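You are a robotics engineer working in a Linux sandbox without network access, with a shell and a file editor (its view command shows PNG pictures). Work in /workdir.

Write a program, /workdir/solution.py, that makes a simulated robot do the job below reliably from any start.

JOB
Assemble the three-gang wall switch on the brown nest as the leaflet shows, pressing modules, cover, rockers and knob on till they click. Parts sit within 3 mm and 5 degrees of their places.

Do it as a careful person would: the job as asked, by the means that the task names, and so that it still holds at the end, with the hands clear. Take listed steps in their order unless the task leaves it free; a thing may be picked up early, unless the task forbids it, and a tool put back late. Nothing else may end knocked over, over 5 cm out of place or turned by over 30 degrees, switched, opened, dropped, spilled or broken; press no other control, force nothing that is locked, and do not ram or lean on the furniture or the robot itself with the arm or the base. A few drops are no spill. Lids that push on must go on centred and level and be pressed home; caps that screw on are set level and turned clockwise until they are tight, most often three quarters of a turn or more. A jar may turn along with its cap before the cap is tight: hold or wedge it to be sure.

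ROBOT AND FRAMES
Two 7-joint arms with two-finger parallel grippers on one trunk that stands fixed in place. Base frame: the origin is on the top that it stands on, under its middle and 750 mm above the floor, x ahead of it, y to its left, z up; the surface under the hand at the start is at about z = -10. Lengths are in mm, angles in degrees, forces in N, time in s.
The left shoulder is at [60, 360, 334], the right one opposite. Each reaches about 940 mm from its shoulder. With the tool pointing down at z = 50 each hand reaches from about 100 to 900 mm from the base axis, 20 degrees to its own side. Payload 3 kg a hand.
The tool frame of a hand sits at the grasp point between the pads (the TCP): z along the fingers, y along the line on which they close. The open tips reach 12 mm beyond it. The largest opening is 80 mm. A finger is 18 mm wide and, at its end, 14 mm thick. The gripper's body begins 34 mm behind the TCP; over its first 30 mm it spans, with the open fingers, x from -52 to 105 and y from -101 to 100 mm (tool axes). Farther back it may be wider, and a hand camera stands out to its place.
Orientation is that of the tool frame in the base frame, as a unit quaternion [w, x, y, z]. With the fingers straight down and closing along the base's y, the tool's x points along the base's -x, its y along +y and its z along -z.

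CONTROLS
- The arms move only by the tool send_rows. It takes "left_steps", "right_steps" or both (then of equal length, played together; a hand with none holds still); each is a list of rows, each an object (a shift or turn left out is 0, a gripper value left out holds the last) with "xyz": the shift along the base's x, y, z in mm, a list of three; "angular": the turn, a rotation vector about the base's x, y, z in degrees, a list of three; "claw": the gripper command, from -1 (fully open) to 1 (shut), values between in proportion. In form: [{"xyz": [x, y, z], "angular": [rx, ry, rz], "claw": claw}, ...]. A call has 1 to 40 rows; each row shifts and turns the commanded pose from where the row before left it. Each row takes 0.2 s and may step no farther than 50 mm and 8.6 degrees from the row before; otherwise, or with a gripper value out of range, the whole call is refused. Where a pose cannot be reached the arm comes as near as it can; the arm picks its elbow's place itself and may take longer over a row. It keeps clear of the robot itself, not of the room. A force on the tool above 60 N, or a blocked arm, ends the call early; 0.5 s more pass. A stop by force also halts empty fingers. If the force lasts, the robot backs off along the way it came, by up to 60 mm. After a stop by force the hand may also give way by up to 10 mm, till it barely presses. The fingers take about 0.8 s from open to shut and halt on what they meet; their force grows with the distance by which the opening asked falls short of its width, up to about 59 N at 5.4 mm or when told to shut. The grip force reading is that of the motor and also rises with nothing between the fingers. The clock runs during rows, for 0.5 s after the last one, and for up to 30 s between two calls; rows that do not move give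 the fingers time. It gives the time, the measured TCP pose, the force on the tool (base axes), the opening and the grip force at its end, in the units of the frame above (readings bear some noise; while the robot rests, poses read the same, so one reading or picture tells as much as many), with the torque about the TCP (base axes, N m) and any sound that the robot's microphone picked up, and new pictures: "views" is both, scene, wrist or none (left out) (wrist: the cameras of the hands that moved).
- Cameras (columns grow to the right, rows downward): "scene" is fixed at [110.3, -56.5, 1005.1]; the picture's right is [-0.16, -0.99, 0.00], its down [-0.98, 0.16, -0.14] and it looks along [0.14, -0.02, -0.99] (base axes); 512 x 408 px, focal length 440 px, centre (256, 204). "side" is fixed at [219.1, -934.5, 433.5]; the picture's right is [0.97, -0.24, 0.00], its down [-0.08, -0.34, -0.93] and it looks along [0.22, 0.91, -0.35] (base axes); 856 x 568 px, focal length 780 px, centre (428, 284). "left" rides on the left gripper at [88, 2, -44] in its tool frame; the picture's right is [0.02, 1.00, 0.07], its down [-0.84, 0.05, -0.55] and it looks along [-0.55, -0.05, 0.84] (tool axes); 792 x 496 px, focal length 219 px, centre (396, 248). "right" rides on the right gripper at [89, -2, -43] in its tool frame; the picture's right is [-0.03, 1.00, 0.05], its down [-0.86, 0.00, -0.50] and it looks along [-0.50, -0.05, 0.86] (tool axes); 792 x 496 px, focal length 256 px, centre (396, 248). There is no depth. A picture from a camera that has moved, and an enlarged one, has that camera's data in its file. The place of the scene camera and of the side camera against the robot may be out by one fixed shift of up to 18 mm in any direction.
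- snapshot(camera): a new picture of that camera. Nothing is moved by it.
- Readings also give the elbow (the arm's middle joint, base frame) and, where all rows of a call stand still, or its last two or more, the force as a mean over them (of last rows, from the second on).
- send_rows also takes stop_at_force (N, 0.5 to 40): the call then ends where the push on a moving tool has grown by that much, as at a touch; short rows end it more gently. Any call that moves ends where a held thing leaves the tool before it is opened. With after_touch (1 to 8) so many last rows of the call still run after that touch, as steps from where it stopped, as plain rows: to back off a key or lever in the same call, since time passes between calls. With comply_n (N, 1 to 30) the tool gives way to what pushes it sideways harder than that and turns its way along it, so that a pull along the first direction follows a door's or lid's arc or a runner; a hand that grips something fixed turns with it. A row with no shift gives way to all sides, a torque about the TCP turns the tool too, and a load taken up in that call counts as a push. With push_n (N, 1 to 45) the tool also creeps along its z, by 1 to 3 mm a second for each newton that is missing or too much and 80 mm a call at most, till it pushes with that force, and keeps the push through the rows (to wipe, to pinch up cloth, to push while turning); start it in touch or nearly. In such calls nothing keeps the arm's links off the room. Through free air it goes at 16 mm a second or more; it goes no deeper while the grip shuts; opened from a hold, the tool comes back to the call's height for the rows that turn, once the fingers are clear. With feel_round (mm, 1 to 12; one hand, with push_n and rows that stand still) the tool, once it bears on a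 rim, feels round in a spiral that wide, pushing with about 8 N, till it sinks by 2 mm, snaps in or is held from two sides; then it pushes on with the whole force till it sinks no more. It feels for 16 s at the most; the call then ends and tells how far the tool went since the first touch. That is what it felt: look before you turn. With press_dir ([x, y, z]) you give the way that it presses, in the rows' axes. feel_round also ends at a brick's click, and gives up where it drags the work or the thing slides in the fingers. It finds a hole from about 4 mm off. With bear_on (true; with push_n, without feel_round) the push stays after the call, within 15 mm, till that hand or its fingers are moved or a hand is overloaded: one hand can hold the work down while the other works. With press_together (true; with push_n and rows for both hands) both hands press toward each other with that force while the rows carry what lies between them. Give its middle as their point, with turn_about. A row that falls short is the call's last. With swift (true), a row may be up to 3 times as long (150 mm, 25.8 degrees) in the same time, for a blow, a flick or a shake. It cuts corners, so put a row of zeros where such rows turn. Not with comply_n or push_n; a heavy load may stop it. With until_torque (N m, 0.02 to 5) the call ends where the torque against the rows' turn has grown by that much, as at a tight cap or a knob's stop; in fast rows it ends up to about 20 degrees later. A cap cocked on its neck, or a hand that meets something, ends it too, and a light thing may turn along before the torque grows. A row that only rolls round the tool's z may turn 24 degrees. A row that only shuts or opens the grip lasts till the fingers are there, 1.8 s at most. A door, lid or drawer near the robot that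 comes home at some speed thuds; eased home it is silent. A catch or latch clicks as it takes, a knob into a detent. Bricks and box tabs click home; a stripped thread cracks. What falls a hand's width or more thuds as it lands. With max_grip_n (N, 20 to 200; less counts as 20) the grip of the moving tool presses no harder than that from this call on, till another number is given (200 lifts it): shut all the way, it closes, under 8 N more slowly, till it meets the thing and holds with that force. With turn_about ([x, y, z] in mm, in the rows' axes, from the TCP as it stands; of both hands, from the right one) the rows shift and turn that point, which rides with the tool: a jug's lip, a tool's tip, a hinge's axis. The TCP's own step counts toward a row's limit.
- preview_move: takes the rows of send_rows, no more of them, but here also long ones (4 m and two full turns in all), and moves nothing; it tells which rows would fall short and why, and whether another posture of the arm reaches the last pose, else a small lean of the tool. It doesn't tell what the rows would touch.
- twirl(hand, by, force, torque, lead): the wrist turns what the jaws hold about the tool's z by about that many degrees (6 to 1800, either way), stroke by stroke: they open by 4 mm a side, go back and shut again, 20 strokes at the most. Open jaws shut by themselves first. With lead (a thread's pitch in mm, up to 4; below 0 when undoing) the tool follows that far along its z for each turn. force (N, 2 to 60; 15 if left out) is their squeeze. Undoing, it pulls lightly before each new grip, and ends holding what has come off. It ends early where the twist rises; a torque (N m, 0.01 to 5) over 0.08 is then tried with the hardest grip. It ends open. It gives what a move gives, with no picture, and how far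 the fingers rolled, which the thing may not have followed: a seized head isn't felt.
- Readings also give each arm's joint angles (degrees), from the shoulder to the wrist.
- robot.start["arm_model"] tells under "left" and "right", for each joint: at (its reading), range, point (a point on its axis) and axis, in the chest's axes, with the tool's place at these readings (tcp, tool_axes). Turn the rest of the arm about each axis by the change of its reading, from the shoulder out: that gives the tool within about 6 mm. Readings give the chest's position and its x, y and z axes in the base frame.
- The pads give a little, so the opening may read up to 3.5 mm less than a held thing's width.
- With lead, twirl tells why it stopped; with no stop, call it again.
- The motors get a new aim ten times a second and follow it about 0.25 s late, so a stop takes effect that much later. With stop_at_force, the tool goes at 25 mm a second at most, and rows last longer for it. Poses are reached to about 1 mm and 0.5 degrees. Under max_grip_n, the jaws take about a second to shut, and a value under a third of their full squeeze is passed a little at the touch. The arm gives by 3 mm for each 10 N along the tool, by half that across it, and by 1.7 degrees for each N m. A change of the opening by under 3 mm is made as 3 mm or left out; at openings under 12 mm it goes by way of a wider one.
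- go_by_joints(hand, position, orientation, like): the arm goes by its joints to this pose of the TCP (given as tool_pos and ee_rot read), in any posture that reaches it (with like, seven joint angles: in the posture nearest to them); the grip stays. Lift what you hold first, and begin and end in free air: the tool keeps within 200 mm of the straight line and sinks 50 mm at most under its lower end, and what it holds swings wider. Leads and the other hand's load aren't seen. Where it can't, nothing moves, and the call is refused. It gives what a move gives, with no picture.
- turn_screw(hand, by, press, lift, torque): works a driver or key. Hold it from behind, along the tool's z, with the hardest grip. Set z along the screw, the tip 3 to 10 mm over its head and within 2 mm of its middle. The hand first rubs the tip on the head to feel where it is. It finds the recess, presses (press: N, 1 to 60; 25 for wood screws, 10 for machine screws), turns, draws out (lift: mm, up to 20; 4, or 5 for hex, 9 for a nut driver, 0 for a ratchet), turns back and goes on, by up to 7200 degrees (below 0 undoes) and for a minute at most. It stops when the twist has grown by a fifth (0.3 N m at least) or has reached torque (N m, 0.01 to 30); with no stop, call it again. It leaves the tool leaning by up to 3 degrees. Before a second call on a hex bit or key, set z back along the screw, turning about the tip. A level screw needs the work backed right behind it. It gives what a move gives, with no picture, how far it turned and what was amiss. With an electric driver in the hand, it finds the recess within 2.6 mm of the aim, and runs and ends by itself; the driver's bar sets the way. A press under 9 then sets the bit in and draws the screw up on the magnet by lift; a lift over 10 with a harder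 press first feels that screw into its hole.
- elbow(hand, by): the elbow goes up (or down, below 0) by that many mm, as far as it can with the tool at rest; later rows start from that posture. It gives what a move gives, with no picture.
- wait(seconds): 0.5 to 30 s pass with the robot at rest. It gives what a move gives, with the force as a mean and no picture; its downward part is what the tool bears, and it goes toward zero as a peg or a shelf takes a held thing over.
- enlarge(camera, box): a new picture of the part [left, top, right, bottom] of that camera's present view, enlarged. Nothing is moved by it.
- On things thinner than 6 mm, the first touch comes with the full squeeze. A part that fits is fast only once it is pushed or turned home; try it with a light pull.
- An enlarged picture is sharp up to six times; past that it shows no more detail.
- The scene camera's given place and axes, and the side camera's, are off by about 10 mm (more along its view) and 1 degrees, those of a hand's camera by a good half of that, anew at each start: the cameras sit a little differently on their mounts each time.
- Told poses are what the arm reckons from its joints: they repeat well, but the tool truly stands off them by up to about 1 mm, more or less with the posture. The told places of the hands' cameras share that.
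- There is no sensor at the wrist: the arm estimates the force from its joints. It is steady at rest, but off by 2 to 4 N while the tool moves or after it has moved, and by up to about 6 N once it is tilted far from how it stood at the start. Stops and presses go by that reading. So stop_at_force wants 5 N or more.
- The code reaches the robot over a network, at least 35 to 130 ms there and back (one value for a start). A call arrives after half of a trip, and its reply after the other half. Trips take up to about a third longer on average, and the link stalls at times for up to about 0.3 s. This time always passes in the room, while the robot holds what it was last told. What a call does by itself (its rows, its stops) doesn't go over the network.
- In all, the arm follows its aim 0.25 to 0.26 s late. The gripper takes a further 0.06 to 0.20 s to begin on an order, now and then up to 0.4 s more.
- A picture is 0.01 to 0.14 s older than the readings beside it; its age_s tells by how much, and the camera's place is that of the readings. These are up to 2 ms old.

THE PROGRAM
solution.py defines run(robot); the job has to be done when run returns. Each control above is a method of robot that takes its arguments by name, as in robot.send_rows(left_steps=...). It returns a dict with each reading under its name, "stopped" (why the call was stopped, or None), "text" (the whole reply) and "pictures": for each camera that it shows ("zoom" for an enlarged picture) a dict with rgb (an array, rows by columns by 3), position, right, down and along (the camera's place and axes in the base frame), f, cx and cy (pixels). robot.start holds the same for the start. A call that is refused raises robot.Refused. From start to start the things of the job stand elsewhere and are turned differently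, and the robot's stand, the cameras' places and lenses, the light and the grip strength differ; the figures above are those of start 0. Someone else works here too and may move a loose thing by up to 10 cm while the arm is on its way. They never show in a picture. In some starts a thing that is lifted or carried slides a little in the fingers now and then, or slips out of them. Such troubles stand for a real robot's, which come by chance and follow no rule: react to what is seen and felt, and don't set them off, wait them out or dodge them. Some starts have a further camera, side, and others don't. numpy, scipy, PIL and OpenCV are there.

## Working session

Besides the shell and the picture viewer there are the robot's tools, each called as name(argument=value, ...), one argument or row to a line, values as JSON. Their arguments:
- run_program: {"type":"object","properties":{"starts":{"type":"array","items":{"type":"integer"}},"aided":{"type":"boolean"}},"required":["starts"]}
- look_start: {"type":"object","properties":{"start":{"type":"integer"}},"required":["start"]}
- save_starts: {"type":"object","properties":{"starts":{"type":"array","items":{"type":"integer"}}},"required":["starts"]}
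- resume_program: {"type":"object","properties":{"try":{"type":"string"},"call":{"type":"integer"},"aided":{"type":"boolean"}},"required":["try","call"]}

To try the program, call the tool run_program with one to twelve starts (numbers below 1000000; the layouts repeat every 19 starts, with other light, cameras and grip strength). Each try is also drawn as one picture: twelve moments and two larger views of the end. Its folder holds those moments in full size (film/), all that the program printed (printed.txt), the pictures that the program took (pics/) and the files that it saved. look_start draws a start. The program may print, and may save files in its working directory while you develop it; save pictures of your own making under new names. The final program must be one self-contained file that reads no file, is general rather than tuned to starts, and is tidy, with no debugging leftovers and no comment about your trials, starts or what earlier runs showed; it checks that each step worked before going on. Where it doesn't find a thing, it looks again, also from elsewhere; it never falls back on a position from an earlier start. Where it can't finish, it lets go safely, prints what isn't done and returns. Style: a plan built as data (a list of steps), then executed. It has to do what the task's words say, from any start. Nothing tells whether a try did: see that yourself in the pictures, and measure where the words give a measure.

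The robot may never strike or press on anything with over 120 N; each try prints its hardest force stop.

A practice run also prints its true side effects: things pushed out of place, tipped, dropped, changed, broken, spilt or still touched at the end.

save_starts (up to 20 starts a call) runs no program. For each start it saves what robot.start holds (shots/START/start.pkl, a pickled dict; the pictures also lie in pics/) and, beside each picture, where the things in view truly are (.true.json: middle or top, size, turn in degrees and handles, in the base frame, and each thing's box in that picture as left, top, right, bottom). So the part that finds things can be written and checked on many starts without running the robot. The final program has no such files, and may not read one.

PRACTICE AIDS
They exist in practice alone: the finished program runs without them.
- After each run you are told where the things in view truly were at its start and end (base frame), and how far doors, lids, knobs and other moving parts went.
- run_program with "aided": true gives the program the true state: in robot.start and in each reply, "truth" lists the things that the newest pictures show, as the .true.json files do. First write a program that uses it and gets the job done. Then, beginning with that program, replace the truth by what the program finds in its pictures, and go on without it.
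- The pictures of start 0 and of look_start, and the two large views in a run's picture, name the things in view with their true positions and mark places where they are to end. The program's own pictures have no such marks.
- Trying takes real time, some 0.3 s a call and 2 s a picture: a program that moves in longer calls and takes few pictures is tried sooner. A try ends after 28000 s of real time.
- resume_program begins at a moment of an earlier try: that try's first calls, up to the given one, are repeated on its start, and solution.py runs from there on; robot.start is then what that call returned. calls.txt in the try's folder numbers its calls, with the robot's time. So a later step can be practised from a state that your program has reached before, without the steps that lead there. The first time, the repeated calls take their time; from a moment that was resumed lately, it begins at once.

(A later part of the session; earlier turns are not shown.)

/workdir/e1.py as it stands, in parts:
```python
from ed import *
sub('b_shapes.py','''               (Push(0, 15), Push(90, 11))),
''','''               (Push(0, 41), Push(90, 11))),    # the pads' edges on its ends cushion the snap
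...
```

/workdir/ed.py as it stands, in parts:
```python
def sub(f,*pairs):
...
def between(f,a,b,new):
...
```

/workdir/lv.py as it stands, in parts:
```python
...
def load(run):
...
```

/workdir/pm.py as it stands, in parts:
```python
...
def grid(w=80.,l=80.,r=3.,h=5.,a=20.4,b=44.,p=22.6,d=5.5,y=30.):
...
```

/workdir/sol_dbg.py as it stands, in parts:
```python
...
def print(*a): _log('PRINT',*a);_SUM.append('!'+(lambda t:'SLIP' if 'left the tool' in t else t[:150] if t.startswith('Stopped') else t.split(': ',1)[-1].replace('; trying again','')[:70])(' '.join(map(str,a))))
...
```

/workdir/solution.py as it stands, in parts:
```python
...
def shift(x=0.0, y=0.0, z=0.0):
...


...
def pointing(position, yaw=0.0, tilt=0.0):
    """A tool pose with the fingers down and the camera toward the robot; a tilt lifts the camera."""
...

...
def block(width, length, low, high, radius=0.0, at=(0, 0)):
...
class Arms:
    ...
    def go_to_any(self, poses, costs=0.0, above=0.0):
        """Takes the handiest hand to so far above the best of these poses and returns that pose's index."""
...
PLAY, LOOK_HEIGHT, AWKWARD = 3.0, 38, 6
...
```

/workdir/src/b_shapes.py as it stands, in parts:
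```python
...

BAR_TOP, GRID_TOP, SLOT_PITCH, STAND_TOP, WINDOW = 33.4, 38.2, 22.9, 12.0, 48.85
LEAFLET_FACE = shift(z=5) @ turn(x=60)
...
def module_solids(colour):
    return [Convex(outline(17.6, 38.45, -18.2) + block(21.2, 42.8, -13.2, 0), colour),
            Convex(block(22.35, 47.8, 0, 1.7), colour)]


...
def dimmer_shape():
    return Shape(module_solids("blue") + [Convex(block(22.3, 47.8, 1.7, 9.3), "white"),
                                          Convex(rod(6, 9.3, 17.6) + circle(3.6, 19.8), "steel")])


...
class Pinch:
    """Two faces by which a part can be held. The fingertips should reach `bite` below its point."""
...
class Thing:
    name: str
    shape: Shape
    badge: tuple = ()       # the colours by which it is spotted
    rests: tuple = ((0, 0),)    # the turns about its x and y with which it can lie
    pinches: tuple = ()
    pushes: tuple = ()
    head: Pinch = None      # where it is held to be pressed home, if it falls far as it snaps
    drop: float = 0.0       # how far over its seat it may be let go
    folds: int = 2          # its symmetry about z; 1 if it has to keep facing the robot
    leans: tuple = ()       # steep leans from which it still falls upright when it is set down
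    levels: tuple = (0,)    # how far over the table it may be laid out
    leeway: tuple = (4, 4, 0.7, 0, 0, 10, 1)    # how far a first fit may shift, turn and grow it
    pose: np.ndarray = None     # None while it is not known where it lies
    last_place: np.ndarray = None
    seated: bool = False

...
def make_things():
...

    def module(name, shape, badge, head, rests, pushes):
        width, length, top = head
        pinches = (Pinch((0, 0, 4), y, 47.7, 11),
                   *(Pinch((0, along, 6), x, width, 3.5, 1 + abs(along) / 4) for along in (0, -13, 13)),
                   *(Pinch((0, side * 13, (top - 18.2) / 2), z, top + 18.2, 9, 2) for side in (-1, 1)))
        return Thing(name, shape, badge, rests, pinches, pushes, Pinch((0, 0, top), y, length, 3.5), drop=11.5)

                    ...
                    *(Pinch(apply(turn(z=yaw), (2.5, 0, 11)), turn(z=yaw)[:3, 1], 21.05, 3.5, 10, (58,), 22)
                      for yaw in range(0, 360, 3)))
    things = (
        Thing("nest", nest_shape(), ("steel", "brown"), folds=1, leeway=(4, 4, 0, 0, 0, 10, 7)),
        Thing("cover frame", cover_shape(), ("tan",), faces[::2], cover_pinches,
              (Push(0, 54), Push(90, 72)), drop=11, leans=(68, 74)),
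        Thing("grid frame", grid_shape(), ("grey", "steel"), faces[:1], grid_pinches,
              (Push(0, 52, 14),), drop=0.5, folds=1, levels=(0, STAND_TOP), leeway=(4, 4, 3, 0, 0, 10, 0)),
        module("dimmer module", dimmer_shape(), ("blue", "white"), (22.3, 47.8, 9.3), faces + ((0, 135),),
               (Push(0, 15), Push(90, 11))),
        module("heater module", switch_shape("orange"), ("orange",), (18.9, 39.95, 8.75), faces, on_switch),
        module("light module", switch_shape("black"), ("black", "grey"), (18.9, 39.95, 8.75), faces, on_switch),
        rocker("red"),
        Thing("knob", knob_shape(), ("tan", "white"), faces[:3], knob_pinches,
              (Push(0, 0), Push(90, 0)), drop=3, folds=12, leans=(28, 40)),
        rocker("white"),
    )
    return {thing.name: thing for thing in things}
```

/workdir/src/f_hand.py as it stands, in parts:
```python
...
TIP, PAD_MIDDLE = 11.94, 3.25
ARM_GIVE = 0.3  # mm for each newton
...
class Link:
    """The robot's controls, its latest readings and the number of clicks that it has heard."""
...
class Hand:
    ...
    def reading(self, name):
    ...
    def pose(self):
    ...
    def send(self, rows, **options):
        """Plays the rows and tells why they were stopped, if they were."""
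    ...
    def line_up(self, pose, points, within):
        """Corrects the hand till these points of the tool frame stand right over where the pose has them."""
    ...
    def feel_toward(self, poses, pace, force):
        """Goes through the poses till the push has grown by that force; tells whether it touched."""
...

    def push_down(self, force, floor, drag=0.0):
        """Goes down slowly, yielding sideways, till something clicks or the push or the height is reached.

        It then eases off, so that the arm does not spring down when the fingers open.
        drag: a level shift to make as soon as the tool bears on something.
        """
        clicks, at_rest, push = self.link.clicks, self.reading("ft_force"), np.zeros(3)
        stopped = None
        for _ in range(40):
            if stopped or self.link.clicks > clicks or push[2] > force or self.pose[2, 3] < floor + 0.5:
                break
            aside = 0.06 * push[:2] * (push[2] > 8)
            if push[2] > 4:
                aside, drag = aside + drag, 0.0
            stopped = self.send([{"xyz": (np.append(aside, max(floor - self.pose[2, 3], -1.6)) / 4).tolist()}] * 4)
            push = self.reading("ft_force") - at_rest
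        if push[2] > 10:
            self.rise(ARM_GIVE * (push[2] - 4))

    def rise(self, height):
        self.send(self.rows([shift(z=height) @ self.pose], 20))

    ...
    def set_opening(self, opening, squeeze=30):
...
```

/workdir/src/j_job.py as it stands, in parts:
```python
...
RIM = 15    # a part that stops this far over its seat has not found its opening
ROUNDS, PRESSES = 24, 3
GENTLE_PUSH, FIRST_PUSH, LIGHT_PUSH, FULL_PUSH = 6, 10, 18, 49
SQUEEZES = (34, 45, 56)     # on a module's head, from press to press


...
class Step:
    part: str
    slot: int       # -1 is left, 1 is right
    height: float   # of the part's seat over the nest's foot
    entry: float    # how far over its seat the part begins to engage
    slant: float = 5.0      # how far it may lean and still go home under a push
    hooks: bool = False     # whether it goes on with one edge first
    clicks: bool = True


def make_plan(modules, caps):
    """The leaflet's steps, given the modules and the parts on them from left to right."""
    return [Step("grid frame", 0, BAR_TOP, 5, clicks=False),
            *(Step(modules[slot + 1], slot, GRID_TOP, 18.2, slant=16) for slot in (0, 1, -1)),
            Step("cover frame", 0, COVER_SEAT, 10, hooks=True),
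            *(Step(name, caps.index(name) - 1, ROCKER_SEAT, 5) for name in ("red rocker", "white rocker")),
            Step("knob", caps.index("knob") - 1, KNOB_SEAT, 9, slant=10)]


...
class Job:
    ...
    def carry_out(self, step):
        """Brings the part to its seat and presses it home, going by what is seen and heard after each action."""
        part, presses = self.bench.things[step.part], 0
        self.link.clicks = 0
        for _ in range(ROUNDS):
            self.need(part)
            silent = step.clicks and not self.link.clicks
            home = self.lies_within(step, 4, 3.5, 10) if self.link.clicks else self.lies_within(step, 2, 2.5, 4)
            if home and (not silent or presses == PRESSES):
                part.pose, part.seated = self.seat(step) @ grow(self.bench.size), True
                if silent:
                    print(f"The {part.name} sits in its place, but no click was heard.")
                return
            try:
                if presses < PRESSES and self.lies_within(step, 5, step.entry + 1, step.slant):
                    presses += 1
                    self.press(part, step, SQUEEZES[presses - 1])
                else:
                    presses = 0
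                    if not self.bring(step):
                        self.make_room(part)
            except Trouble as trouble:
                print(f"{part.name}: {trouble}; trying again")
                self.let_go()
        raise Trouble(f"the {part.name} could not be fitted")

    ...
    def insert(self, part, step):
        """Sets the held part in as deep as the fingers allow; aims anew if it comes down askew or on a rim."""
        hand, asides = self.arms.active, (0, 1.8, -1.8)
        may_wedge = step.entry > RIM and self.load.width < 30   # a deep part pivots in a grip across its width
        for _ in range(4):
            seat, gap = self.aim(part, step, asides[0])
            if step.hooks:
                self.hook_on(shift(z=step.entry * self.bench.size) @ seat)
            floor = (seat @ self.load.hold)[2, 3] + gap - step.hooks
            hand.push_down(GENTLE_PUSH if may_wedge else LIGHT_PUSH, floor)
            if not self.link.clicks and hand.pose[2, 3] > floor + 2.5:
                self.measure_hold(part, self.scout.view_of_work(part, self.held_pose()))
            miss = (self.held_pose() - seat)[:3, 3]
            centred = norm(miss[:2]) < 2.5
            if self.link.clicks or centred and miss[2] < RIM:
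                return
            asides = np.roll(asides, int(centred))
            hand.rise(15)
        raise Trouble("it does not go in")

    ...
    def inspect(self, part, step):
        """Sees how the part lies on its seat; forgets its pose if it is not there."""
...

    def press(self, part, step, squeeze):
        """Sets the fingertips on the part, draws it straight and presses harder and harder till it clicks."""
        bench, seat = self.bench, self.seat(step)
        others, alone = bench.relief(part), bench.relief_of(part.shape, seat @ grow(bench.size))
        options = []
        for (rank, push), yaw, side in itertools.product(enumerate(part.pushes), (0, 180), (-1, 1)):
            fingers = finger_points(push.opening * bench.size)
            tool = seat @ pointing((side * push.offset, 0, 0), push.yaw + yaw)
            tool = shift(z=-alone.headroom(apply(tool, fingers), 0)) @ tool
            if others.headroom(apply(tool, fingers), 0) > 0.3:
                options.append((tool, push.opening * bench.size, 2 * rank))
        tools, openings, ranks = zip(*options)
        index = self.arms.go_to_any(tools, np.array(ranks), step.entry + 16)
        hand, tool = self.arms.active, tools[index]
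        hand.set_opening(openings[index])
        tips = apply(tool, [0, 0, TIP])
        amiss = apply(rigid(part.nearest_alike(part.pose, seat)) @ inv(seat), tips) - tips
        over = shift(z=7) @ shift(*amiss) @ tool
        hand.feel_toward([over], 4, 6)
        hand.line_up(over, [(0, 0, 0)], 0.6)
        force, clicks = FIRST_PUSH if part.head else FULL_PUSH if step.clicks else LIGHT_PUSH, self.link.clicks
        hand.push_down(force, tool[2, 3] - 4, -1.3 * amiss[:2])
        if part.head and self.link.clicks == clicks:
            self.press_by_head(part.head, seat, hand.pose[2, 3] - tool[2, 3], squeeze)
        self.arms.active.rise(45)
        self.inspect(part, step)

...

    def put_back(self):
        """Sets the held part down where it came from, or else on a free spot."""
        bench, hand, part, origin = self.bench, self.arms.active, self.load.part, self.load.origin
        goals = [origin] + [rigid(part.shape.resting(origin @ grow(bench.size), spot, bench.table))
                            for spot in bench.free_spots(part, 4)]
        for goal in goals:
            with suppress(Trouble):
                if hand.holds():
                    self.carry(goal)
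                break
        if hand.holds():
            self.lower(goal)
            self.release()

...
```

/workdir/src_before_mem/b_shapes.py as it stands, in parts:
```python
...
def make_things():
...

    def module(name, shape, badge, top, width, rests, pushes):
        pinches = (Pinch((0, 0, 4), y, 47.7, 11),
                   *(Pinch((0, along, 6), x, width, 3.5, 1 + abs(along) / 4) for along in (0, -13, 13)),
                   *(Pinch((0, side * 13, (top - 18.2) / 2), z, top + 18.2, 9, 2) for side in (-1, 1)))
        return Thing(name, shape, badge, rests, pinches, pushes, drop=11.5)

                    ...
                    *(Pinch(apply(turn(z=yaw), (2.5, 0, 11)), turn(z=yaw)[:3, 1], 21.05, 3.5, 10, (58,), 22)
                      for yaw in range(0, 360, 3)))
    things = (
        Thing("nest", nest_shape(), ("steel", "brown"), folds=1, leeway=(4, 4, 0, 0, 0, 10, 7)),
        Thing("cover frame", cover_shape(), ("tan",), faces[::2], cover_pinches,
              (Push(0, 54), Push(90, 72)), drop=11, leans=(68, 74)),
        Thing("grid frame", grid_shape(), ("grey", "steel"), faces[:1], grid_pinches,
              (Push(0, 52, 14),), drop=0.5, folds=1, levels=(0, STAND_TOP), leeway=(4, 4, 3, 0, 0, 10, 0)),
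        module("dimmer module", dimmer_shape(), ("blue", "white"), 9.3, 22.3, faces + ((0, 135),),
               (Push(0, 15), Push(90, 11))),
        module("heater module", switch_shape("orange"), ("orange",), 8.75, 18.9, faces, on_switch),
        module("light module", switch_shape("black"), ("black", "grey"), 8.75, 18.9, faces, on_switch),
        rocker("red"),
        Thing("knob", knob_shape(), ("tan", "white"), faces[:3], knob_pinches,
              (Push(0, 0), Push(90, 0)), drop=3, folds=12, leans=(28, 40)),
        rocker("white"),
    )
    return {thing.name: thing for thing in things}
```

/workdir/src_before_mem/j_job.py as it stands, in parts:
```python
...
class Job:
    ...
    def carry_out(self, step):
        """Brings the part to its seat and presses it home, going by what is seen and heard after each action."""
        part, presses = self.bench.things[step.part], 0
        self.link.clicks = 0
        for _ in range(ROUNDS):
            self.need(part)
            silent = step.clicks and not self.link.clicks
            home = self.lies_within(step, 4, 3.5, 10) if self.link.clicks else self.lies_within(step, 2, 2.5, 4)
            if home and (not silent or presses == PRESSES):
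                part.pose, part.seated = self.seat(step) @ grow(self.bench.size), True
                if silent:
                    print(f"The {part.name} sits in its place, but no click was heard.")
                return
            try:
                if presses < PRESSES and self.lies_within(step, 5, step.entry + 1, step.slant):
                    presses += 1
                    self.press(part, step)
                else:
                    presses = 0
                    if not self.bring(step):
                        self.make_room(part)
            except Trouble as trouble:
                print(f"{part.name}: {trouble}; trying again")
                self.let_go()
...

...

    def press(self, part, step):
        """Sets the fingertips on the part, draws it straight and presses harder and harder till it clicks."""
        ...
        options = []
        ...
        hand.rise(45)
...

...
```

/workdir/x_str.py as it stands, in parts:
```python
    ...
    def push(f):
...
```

```bash
cd /workdir && python3 - <<'E'
from ed import *
sub('b_shapes.py','''    head: Pinch = None      # where it is held to be pressed home, if it falls far as it snaps
''','','''    def module(name, shape, badge, head, rests, pushes):
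        width, length, top = head''','''    def module(name, shape, badge, top, width, rests, pushes):''',
'''pinches, pushes, Pinch((0, 0, top), y, length, 3.5), drop=11.5)''','''pinches, pushes, drop=11.5)''',
'(22.3, 47.8, 9.3), faces','9.3, 22.3, faces','("orange",), (18.9, 39.95, 8.75), faces','("orange",), 8.75, 18.9, faces','"grey"), (18.9, 39.95, 8.75), faces','"grey"), 8.75, 18.9, faces',
'BAR_TOP, GRID_TOP, SLOT_PITCH, STAND_TOP, WINDOW = 33.4, 38.2, 22.9, 12.0, 48.85','BAR_TOP, GRID_TOP, SLOT_PITCH, STAND_TOP, WINDOW, FLANGE = 33.4, 38.2, 22.9, 12.0, 48.85, 47.8',
'block(22.35, 47.8, 0, 1.7)','block(22.35, FLANGE, 0, 1.7)','block(22.3, 47.8, 1.7, 9.3)','block(22.3, FLANGE, 1.7, 9.3)')
sub('f_hand.py','def push_down(self, force, floor, drag=0.0):','def push_down(self, force, floor, drag=0.0, pace=1.6):',
'''            stopped = self.send([{"xyz": (np.append(aside, max(floor - self.pose[2, 3], -1.6)) / 4).tolist()}] * 4)
''','''            down = min(self.pose[2, 3] - floor, np.clip(ARM_GIVE * (force - push[2]), 1.6, pace))
            stopped = self.send([{"xyz": (np.append(aside, -down) / 4).tolist()}] * 4)
''',
'''    def rise(self, height):''','''    def inch_down(self, force):
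        """With the fingertips resting beside a part, lifts them a hair, grips the part and pushes them down again."""
        opening, ground = self.opening, self.pose[2, 3]
        for _ in range(12):
            self.rise(0.4 + 0.2 * max(self.reading("ft_force")[2], 0))
            if self.pose[2, 3] > ground + 0.55:
                break
        self.set_opening(0, squeeze=50)
        self.push_down(force, ground - 6, pace=6)
        self.set_opening(opening)

    def rise(self, height):''')
between('j_job.py','        force, clicks = FIRST_PUSH','    def put_back','''        clicks, force = self.link.clicks, FULL_PUSH if step.clicks and not step.deep else LIGHT_PUSH
        hand.push_down(force, tool[2, 3] - 4, -1.3 * amiss[:2])
        if step.deep and self.link.clicks == clicks:
            hand.rise(15)
            self.inch_home(seat)
        self.arms.active.rise(tool[2, 3] + 43 - self.arms.active.pose[2, 3])
        self.inspect(part, step)

    def inch_home(self, seat):
        """Works a stiff module home by its ends, in short strokes that end with the fingertips on the grid.

        Under a free push, the hand would fall with the module as that gives way, and land hard.
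        """
        attitudes = np.array(list(itertools.product((0, 180), (0, 10, -10))))
        tools = [seat @ pointing((0, 0, 0), yaw, tilt) @ shift(z=-TIP) for yaw, tilt in attitudes]
        tool = tools[self.arms.go_to_any(tools, np.abs(attitudes[:, 1]) / 2, 34)]
        hand, clicks = self.arms.active, self.link.clicks
        hand.set_opening(FLANGE * self.bench.size + 2 * PLAY)
        for height in (20, 3):
            hand.feel_toward([shift(z=height) @ tool], 4, 7)
            hand.line_up(tool, [(0, 0, 0)], 0.6)
        hand.push_down(GENTLE_PUSH, tool[2, 3] - 4)
        for _ in range(STROKES):
            if self.link.clicks == clicks and abs(hand.pose[2, 3] - tool[2, 3]) < 3.2:
                hand.inch_down(FULL_PUSH)

''')
sub('j_job.py','''ROUNDS, PRESSES = 24, 3
GENTLE_PUSH, FIRST_PUSH, LIGHT_PUSH, FULL_PUSH = 6, 10, 18, 49
SQUEEZES = (34, 45, 56)     # on a module's head, from press to press
''','''ROUNDS, PRESSES, STROKES = 24, 3, 14
GENTLE_PUSH, LIGHT_PUSH, FULL_PUSH = 6, 18, 49
''','self.press(part, step, SQUEEZES[presses - 1])','self.press(part, step)','def press(self, part, step, squeeze):','def press(self, part, step):',
'''    clicks: bool = True
''','''    deep: bool = False      # whether it slides a long way through the grid
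    clicks: bool = True
''','18.2, slant=16)','18.2, slant=16, deep=True)','may_wedge = step.entry > RIM and self.load.width < 30   # a deep part pivots','may_wedge = step.deep and self.load.width < 30  # it pivots')
E
awk 'length>120' src/*.py; cat > z_snap.py <<'E'

def run(robot):
    robot.start['pictures']=robot.snapshot(camera='right')['pictures']
    link=Link(robot);h=Hand(link,'right');base=h.pose.copy();h.set_opening(52);out=[]
    h.push_down(6,base[2,3]-16);g=h.pose[2,3];print('down %.1f'%(base[2,3]-g))
    call=link.call
    def c(*a,**k):
        r=call(*a,**k);s=k['right_steps'][0]
        if s.get('claw')==1 or len(k['right_steps'])==4: out.append('%.1f/%.0f'%(h.pose[2,3]-g,r['right_ft_force'][2])+(r.get('heard') or '')+('STOP' if r['stopped'] else ''))
        return r
    link.call=c
    for _ in range(16):
        out.clear();h.inch_down(49);print(*out,'w%.0f'%h.opening)
        if link.clicks: break
    print((h.pose-base)[:2,3].round(1));h.rise(60)
E
cat src/*.py z_snap.py > solution.py
```

```text
(no output)
```

resume_program(
  try="runs/083_start361007",
  call=187,
)

```text
start 361007: the program ran to its end; ended at 289 s after 42 calls; force stops 2, the hardest at 70 N; side effects: none; picture: runs/096_start361007/film.png
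truly, at the start (base frame, mm): grid frame middle [284.0, 61.0, 13.0], turned -96.0 degrees; light switch module middle [420.0, -28.0, 9.0], turned 10.0 degrees; dimmer module middle [332.0, -298.0, 9.0], turned -157.0 degrees; heater switch module middle [220.0, -386.0, 9.0], turned -112.0 degrees; cover frame middle [416.0, 76.0, 4.0], turned -65.0 degrees; white rocker middle [239.0, -259.0, 3.0], turned -86.0 degrees; red rocker middle [296.0, -445.0, 3.0], turned 115.0 degrees; dimmer knob middle [151.0, -204.0, 5.0], turned 14.0 degrees; switch leaflet middle [615.0, -136.0, 140.0], turned -94.0 degrees; boxed wall switch middle [564.0, -558.0, 91.0], turned -145.0 degrees; boxed wall switch middle [565.0, -559.0, 54.0], turned -148.0 degrees; boxed wall switch middle [566.0, -561.0, 17.0], turned -151.0 degrees
truly, at the end (base frame, mm): grid frame middle [327.0, -114.0, 34.0], turned -96.0 degrees; light switch module middle [420.0, -28.0, 9.0], turned 10.0 degrees; dimmer module middle [327.0, -114.0, 37.0], turned 84.0 degrees; heater switch module middle [220.0, -386.0, 9.0], turned -112.0 degrees; cover frame middle [416.0, 76.0, 4.0], turned -65.0 degrees; white rocker middle [239.0, -259.0, 3.0], turned -86.0 degrees; red rocker middle [296.0, -445.0, 3.0], turned 115.0 degrees; dimmer knob middle [151.0, -204.0, 5.0], turned 14.0 degrees; switch leaflet middle [615.0, -136.0, 140.0], turned -94.0 degrees
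down 12.1
0.9/-2 0.0/20 0.0/47 0.0/47 0.2/0STOP w52
1.0/-1 1.0/23 0.0/43 -0.1/52 w52
2.6/-1 2.0/20 -0.1/32 -0.1/27STOP w51
7.7/-1 5.8/16snap w51
[ 1. -1.]
```

```bash
cd /workdir && ls && wc -l src/*.py && cat src/f_hand.py
```

```text
col_collect.py
col_eval.py
debug.txt
dev.py
devlib.py
dist_new2_m.npy
dist_new_m.npy
dl.sh
e1.py
ed.py
exp1.py
exp10_tail.py
exp2.py
exp3.py
exp4.py
exp5.py
exp6.py
exp7.py
exp8.py
exp9_tail.py
final_v1.py
final_v2.py
lv.py
memt.py
memt2.py
mk.sh
mkx.sh
mont.py
new2_m.py
new_m.py
o0.txt
o1.txt
off.py
old_m.py
pics
pm.py
runs
shots
showlog.py
sim.py
sim2.py
sim_out.txt
snap.sh
sol_dbg.py
solution.py
src
src_bak46
src_before_mem
src_v1
start0
t1.py
t10.py
t2.py
t20.py
t21.py
t22.py
t23.py
t24.pkl
t24.py
t3.py
t4.py
t9.py
t_col.py
t_finger.py
t_finger2.py
t_parts.py
t_parts2.py
t_parts3.py
t_parts4.py
t_static.py
v
x_common.py
x_hand.py
x_prev.py
x_snap.py
x_str.py
z_blind.py
z_debug.py
z_drop.py
z_flip.py
z_resume.py
z_snap.py
z_toss.py
   208 src/a_geom.py
   213 src/b_shapes.py
   206 src/c_fit.py
   164 src/d_colour.py
   101 src/e_chain.py
   259 src/f_hand.py
   129 src/g_bench.py
   298 src/h_plan.py
   256 src/i_scout.py
   390 src/j_job.py
  2224 total
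# ----------------------------------------------------------------------------------------------
# The hands and their cameras
# ----------------------------------------------------------------------------------------------

TIP, PAD_MIDDLE = 11.94, 3.25
ARM_GIVE = 0.3  # mm for each newton


class Trouble(Exception):
    """Something did not go as planned."""


class Refusal(Trouble):
    """The robot would not carry out a call."""


class Link:
    """The robot's controls, its latest readings and the number of clicks that it has heard."""

    def __init__(self, robot):
        self.robot, self.readings, self.clicks = robot, dict(robot.start), 0

    def call(self, control, **arguments):
        try:
            reply = getattr(self.robot, control)(**arguments)
        except self.robot.Refused as refusal:
            raise Refusal(f"{control} was refused: {refusal}") from refusal
        self.readings.update(reply)
        self.clicks += any(sound in str(reply.get("heard")) for sound in ("snap", "click"))
        return reply


def camera_pose(picture):
    return frame(picture["position"], [picture[axis] for axis in ("right", "down", "along")])


def finger_poses(opening):
    return [turn(z=yaw) @ shift(y=opening / 2) for yaw in (0, 180)]


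def finger_points(opening):
    tip = lattice(np.linspace(-8.7, 8.7, 7), np.linspace(0, 14.36, 6), [TIP]).reshape(-1, 3)
    points = np.vstack([tip, FINGER.points, FINGER.edge_samples[0][::7], KNUCKLE.points])
    return np.vstack([apply(pose, points) for pose in finger_poses(opening)])


def fit_mount(sights, mount):
    """The camera's pose on the tool, near the given one, that fits these pairs of a view and a finger's pose."""
    value, quality = align([(view, FINGER, lambda by, pose=pose: inv(nudge(mount, by)) @ pose)
                            for view, pose in sights], (8, 8, 8, 1.2, 1.2, 1.2, 0), 10)
    return nudge(mount, value), quality


def row(a, b):
    return {"xyz": (b[:3, 3] - a[:3, 3]).tolist(), "angular": turn_between(a, b).tolist()}


def apart(a, b):
    """How far two poses lie apart, a degree counting as a millimetre."""
    return max(norm(a[:3, 3] - b[:3, 3]), norm(turn_between(a, b)))


class Hand:
    def __init__(self, link, side):
        self.link, self.side = link, side
        start = link.readings
        self.chain = Chain(start["arm_model"][side], frame(start["chest position"], start["chest axes"]))
        self.shoulder = self.chain.points[0]
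        outward = np.sign(self.shoulder[1])
        self.parking = pointing(self.shoulder + [190, 260 * outward, 46], 45 * outward)
        postures, _ = self.chain.solve(self.parking[None])
        balls = self.chain.bulk(postures)[1][np.abs(postures[:, 2]).argmin()]
        self.parked_arm = np.vstack([balls, self.shoulder + [58, -39 * outward, 0]])    # with the shoulder joint's end
        self.lens = start["pictures"][side]
        self.told_mount = self.mount = inv(self.pose) @ camera_pose(self.lens)
        self.casts, self.mat = {side: 0.0, "zoom": 0.0}, None
        self.shunned = []   # tool poses that did not work out
        self.trail = []     # the postures from which the arm has swung

    def reading(self, name):
        return np.array(self.link.readings[f"{self.side}_{name}"])

    @property
    def pose(self):
        return frame(self.reading("tool_pos"), Rotation.from_quat(np.roll(self.reading("ee_rot"), -1)).as_matrix().T)

    @property
    def opening(self):
        return float(self.reading("width"))

    def send(self, rows, **options):
        """Plays the rows and tells why they were stopped, if they were."""
        for first in range(0, len(rows), 40):
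            reply = self.link.call("send_rows", **{f"{self.side}_steps": rows[first:first + 40]}, **options)
            if reply["stopped"]:
                return reply["stopped"]
        return None

    def rows(self, poses, pace):
        rows = []
        for a, b in itertools.pairwise([self.pose, *poses]):
            count = int(max(norm(b[:3, 3] - a[:3, 3]) / pace, norm(turn_between(a, b)) / 8.4)) + 1
            rows += [row(a, blend(a, b, 1 / count))] * count
        return rows

    def move(self, *poses, pace=35, within=2.0):
        """Goes through the poses in free air and comes to rest at the last one."""
        stopped = self.send(self.rows(poses, pace) + [{}])
        for _ in range(3):
            if stopped or apart(self.pose, poses[-1]) <= within:
                break
            stopped = self.send(self.rows(poses[-1:], pace))
        if stopped:
            raise Trouble(stopped)
        if apart(self.pose, poses[-1]) > within + 2:
            raise Trouble(f"the {self.side} hand fell short of its aim")

    def line_up(self, pose, points, within):
        """Corrects the hand till these points of the tool frame stand right over where the pose has them."""
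        for tolerance in np.linspace(within, 2.2 * within, 12):
            if norm((apply(pose, points) - apply(self.pose, points))[:, :2]).max() < tolerance:
                return
            self.send([row(self.pose, blend(self.pose, shift(z=self.pose[2, 3] - pose[2, 3]) @ pose, 0.8))])

    def feel_toward(self, poses, pace, force):
        """Goes through the poses till the push has grown by that force; tells whether it touched."""
        return self.send(self.rows(poses, pace), stop_at_force=force) is not None

    def push_down(self, force, floor, drag=0.0, pace=1.6):
        """Goes down slowly, yielding sideways, till something clicks or the push or the height is reached.

        It then eases off, so that the arm does not spring down when the fingers open.
        drag: a level shift to make as soon as the tool bears on something.
        """
        clicks, at_rest, push = self.link.clicks, self.reading("ft_force"), np.zeros(3)
        stopped = None
        for _ in range(40):
            if stopped or self.link.clicks > clicks or push[2] > force or self.pose[2, 3] < floor + 0.5:
                break
            aside = 0.06 * push[:2] * (push[2] > 8)
            if push[2] > 4:
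                aside, drag = aside + drag, 0.0
            down = min(self.pose[2, 3] - floor, np.clip(ARM_GIVE * (force - push[2]), 1.6, pace))
            stopped = self.send([{"xyz": (np.append(aside, -down) / 4).tolist()}] * 4)
            push = self.reading("ft_force") - at_rest
        if push[2] > 10:
            self.rise(ARM_GIVE * (push[2] - 4))

    def inch_down(self, force):
        """With the fingertips resting beside a part, lifts them a hair, grips the part and pushes them down again."""
        opening, ground = self.opening, self.pose[2, 3]
        for _ in range(12):
            self.rise(0.4 + 0.2 * max(self.reading("ft_force")[2], 0))
            if self.pose[2, 3] > ground + 0.55:
                break
        self.set_opening(0, squeeze=50)
        self.push_down(force, ground - 6, pace=6)
        self.set_opening(opening)

    def rise(self, height):
        self.send(self.rows([shift(z=height) @ self.pose], 20))

    def swing(self, postures, stride):
        """Goes straight up to the first posture and by its joints through the others. Tells whether it could."""
        first, last = self.chain.state(postures[[0, -1]])[0]
        if apart(self.pose, first) > 10:
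            self.move(first, pace=20, within=np.inf)
        if apart(self.pose, first) < 15:
            for start, goal in itertools.pairwise(postures):
                if not self.hop(start, goal, stride):
                    break
        return apart(self.pose, last) < 15

    def hop(self, start, goal, stride):
        """Goes from one posture to another and tells whether it could.

        A hop that is far or is refused is made by halves, and at last by rows.
        """
        span, middle, tool = np.abs(goal - start).max(), (start + goal) / 2, self.chain.tool_at(goal)
        if span < 70 and apart(self.pose, tool) < stride:
            here = self.reading("joint angles")
            quaternion = np.roll(Rotation.from_matrix(tool[:3, :3]).as_quat(), 1)
            with suppress(Refusal):
                reply = self.link.call("go_by_joints", hand=self.side, position=tool[:3, 3].tolist(),
                                       orientation=quaternion.tolist(), like=goal.tolist())
                self.trail.append(here)
                if reply["stopped"]:
                    raise Trouble(reply["stopped"])
                return True
        if span > 12:
            return self.hop(start, middle, stride) and self.hop(middle, goal, stride)
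        self.move(tool, pace=15, within=np.inf)
        return apart(self.pose, tool) < 15

    def can_reach(self, pose):
        preview = self.link.call("preview_move", **{f"{self.side}_steps": self.rows([pose], 30)})
        return "every row is in reach" in preview["text"]

    def set_opening(self, opening, squeeze=30):
        if abs(opening - self.opening) > 1:
            self.send([{"claw": float(np.clip(1 - opening / 40, -1, 1))}, {}], max_grip_n=squeeze)

    def holds(self):
        """Whether something stays between the shut fingers."""
        self.send([{}] * 5)
        return self.opening > 3

    def screens(self):
        fingers = [(shape, self.pose @ pose) for pose in finger_poses(self.opening) for shape in (FINGER, KNUCKLE)]
        return [*fingers, (PALM, self.pose)]

    def view(self, picture, tool, cast=0.0):
        return View(picture["rgb"], tool @ self.mount, picture["f"], (picture["cx"] - 0.5, picture["cy"] - 0.5),
                    self.screens(), cast, self.mat)

    def look(self, points=None, margin=0.0):
        """A new view from the hand's camera, enlarged to these points and a margin if they are given."""
        if points is None:
            name, reply = self.side, self.link.call("snapshot", camera=self.side)
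        else:
            whole = self.view(self.lens, self.pose)
            pixels = whole.project(np.vstack([points + margin * way for way in (*np.eye(3), *-np.eye(3))]))
            pixels = np.clip(pixels, 0, whole.size)
            half = whole.size / 2 * np.clip((np.ptp(pixels, axis=0) / whole.size).max(), 1 / 6, 1)
            centre = np.clip((pixels.min(0) + pixels.max(0)) / 2, half, whole.size - half)
            corners = np.concatenate([centre - half, centre + half]).round().astype(int).tolist()
            name, reply = "zoom", self.link.call("enlarge", camera=self.side, box=corners)
        picture = reply["pictures"][name]
        return self.view(picture, camera_pose(picture) @ inv(self.told_mount), self.casts[name])

    def calibrate(self):
        """Finds how the camera truly sits, and its colour cast, from the fingers seen against the mat."""
        sights = []
        for opening, groups in ((80, (slice(0, 1), slice(1, 2))), (30, (slice(0, 2),))):
            self.set_opening(opening)
            fingers = finger_poses(self.opening)
            for group in groups:
                view = self.look(np.vstack([apply(self.pose @ pose, FINGER.points) for pose in fingers[group]]), 14)
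                view.pose, view.screens = np.eye(4), []
                sights += [(view, pose) for pose in fingers]
        guesses = [shift(*offset) @ self.told_mount for offset in itertools.product((-10, 0, 10), repeat=3)]
        mount, quality = max((fit_mount(sights, guess) for guess in guesses), key=lambda fit: fit[1])
        if quality < 0.4:
            return False
        self.mount = mount
        whole, part = self.look(), sights[-1][0]
        part.pose = whole.pose
        pixels = lattice(*(np.arange(0.0, length, 3) for length in whole.size)).reshape(-1, 2)
        white = np.any([render(whole, FINGER, self.pose @ pose, pixels) > 0 for pose in fingers], 0)
        whole.cast = np.median(whole.tones(pixels[white]), 0)
        tones = whole.tones(pixels)
        mat = np.median(tones[(tones[:, 0] < -0.15) & (tones[:, 0] + tones[:, 1] < -0.25)], 0)
        whole.cast[2] += mat[2]
        same_pixels = whole.project(part.pose[:3, 3] + part.rays(pixels))
        self.casts = {self.side: whole.cast, "zoom": np.median(part.tones(pixels) - whole.tones(same_pixels), 0)}
        self.mat = mat[:2]
        return True
```

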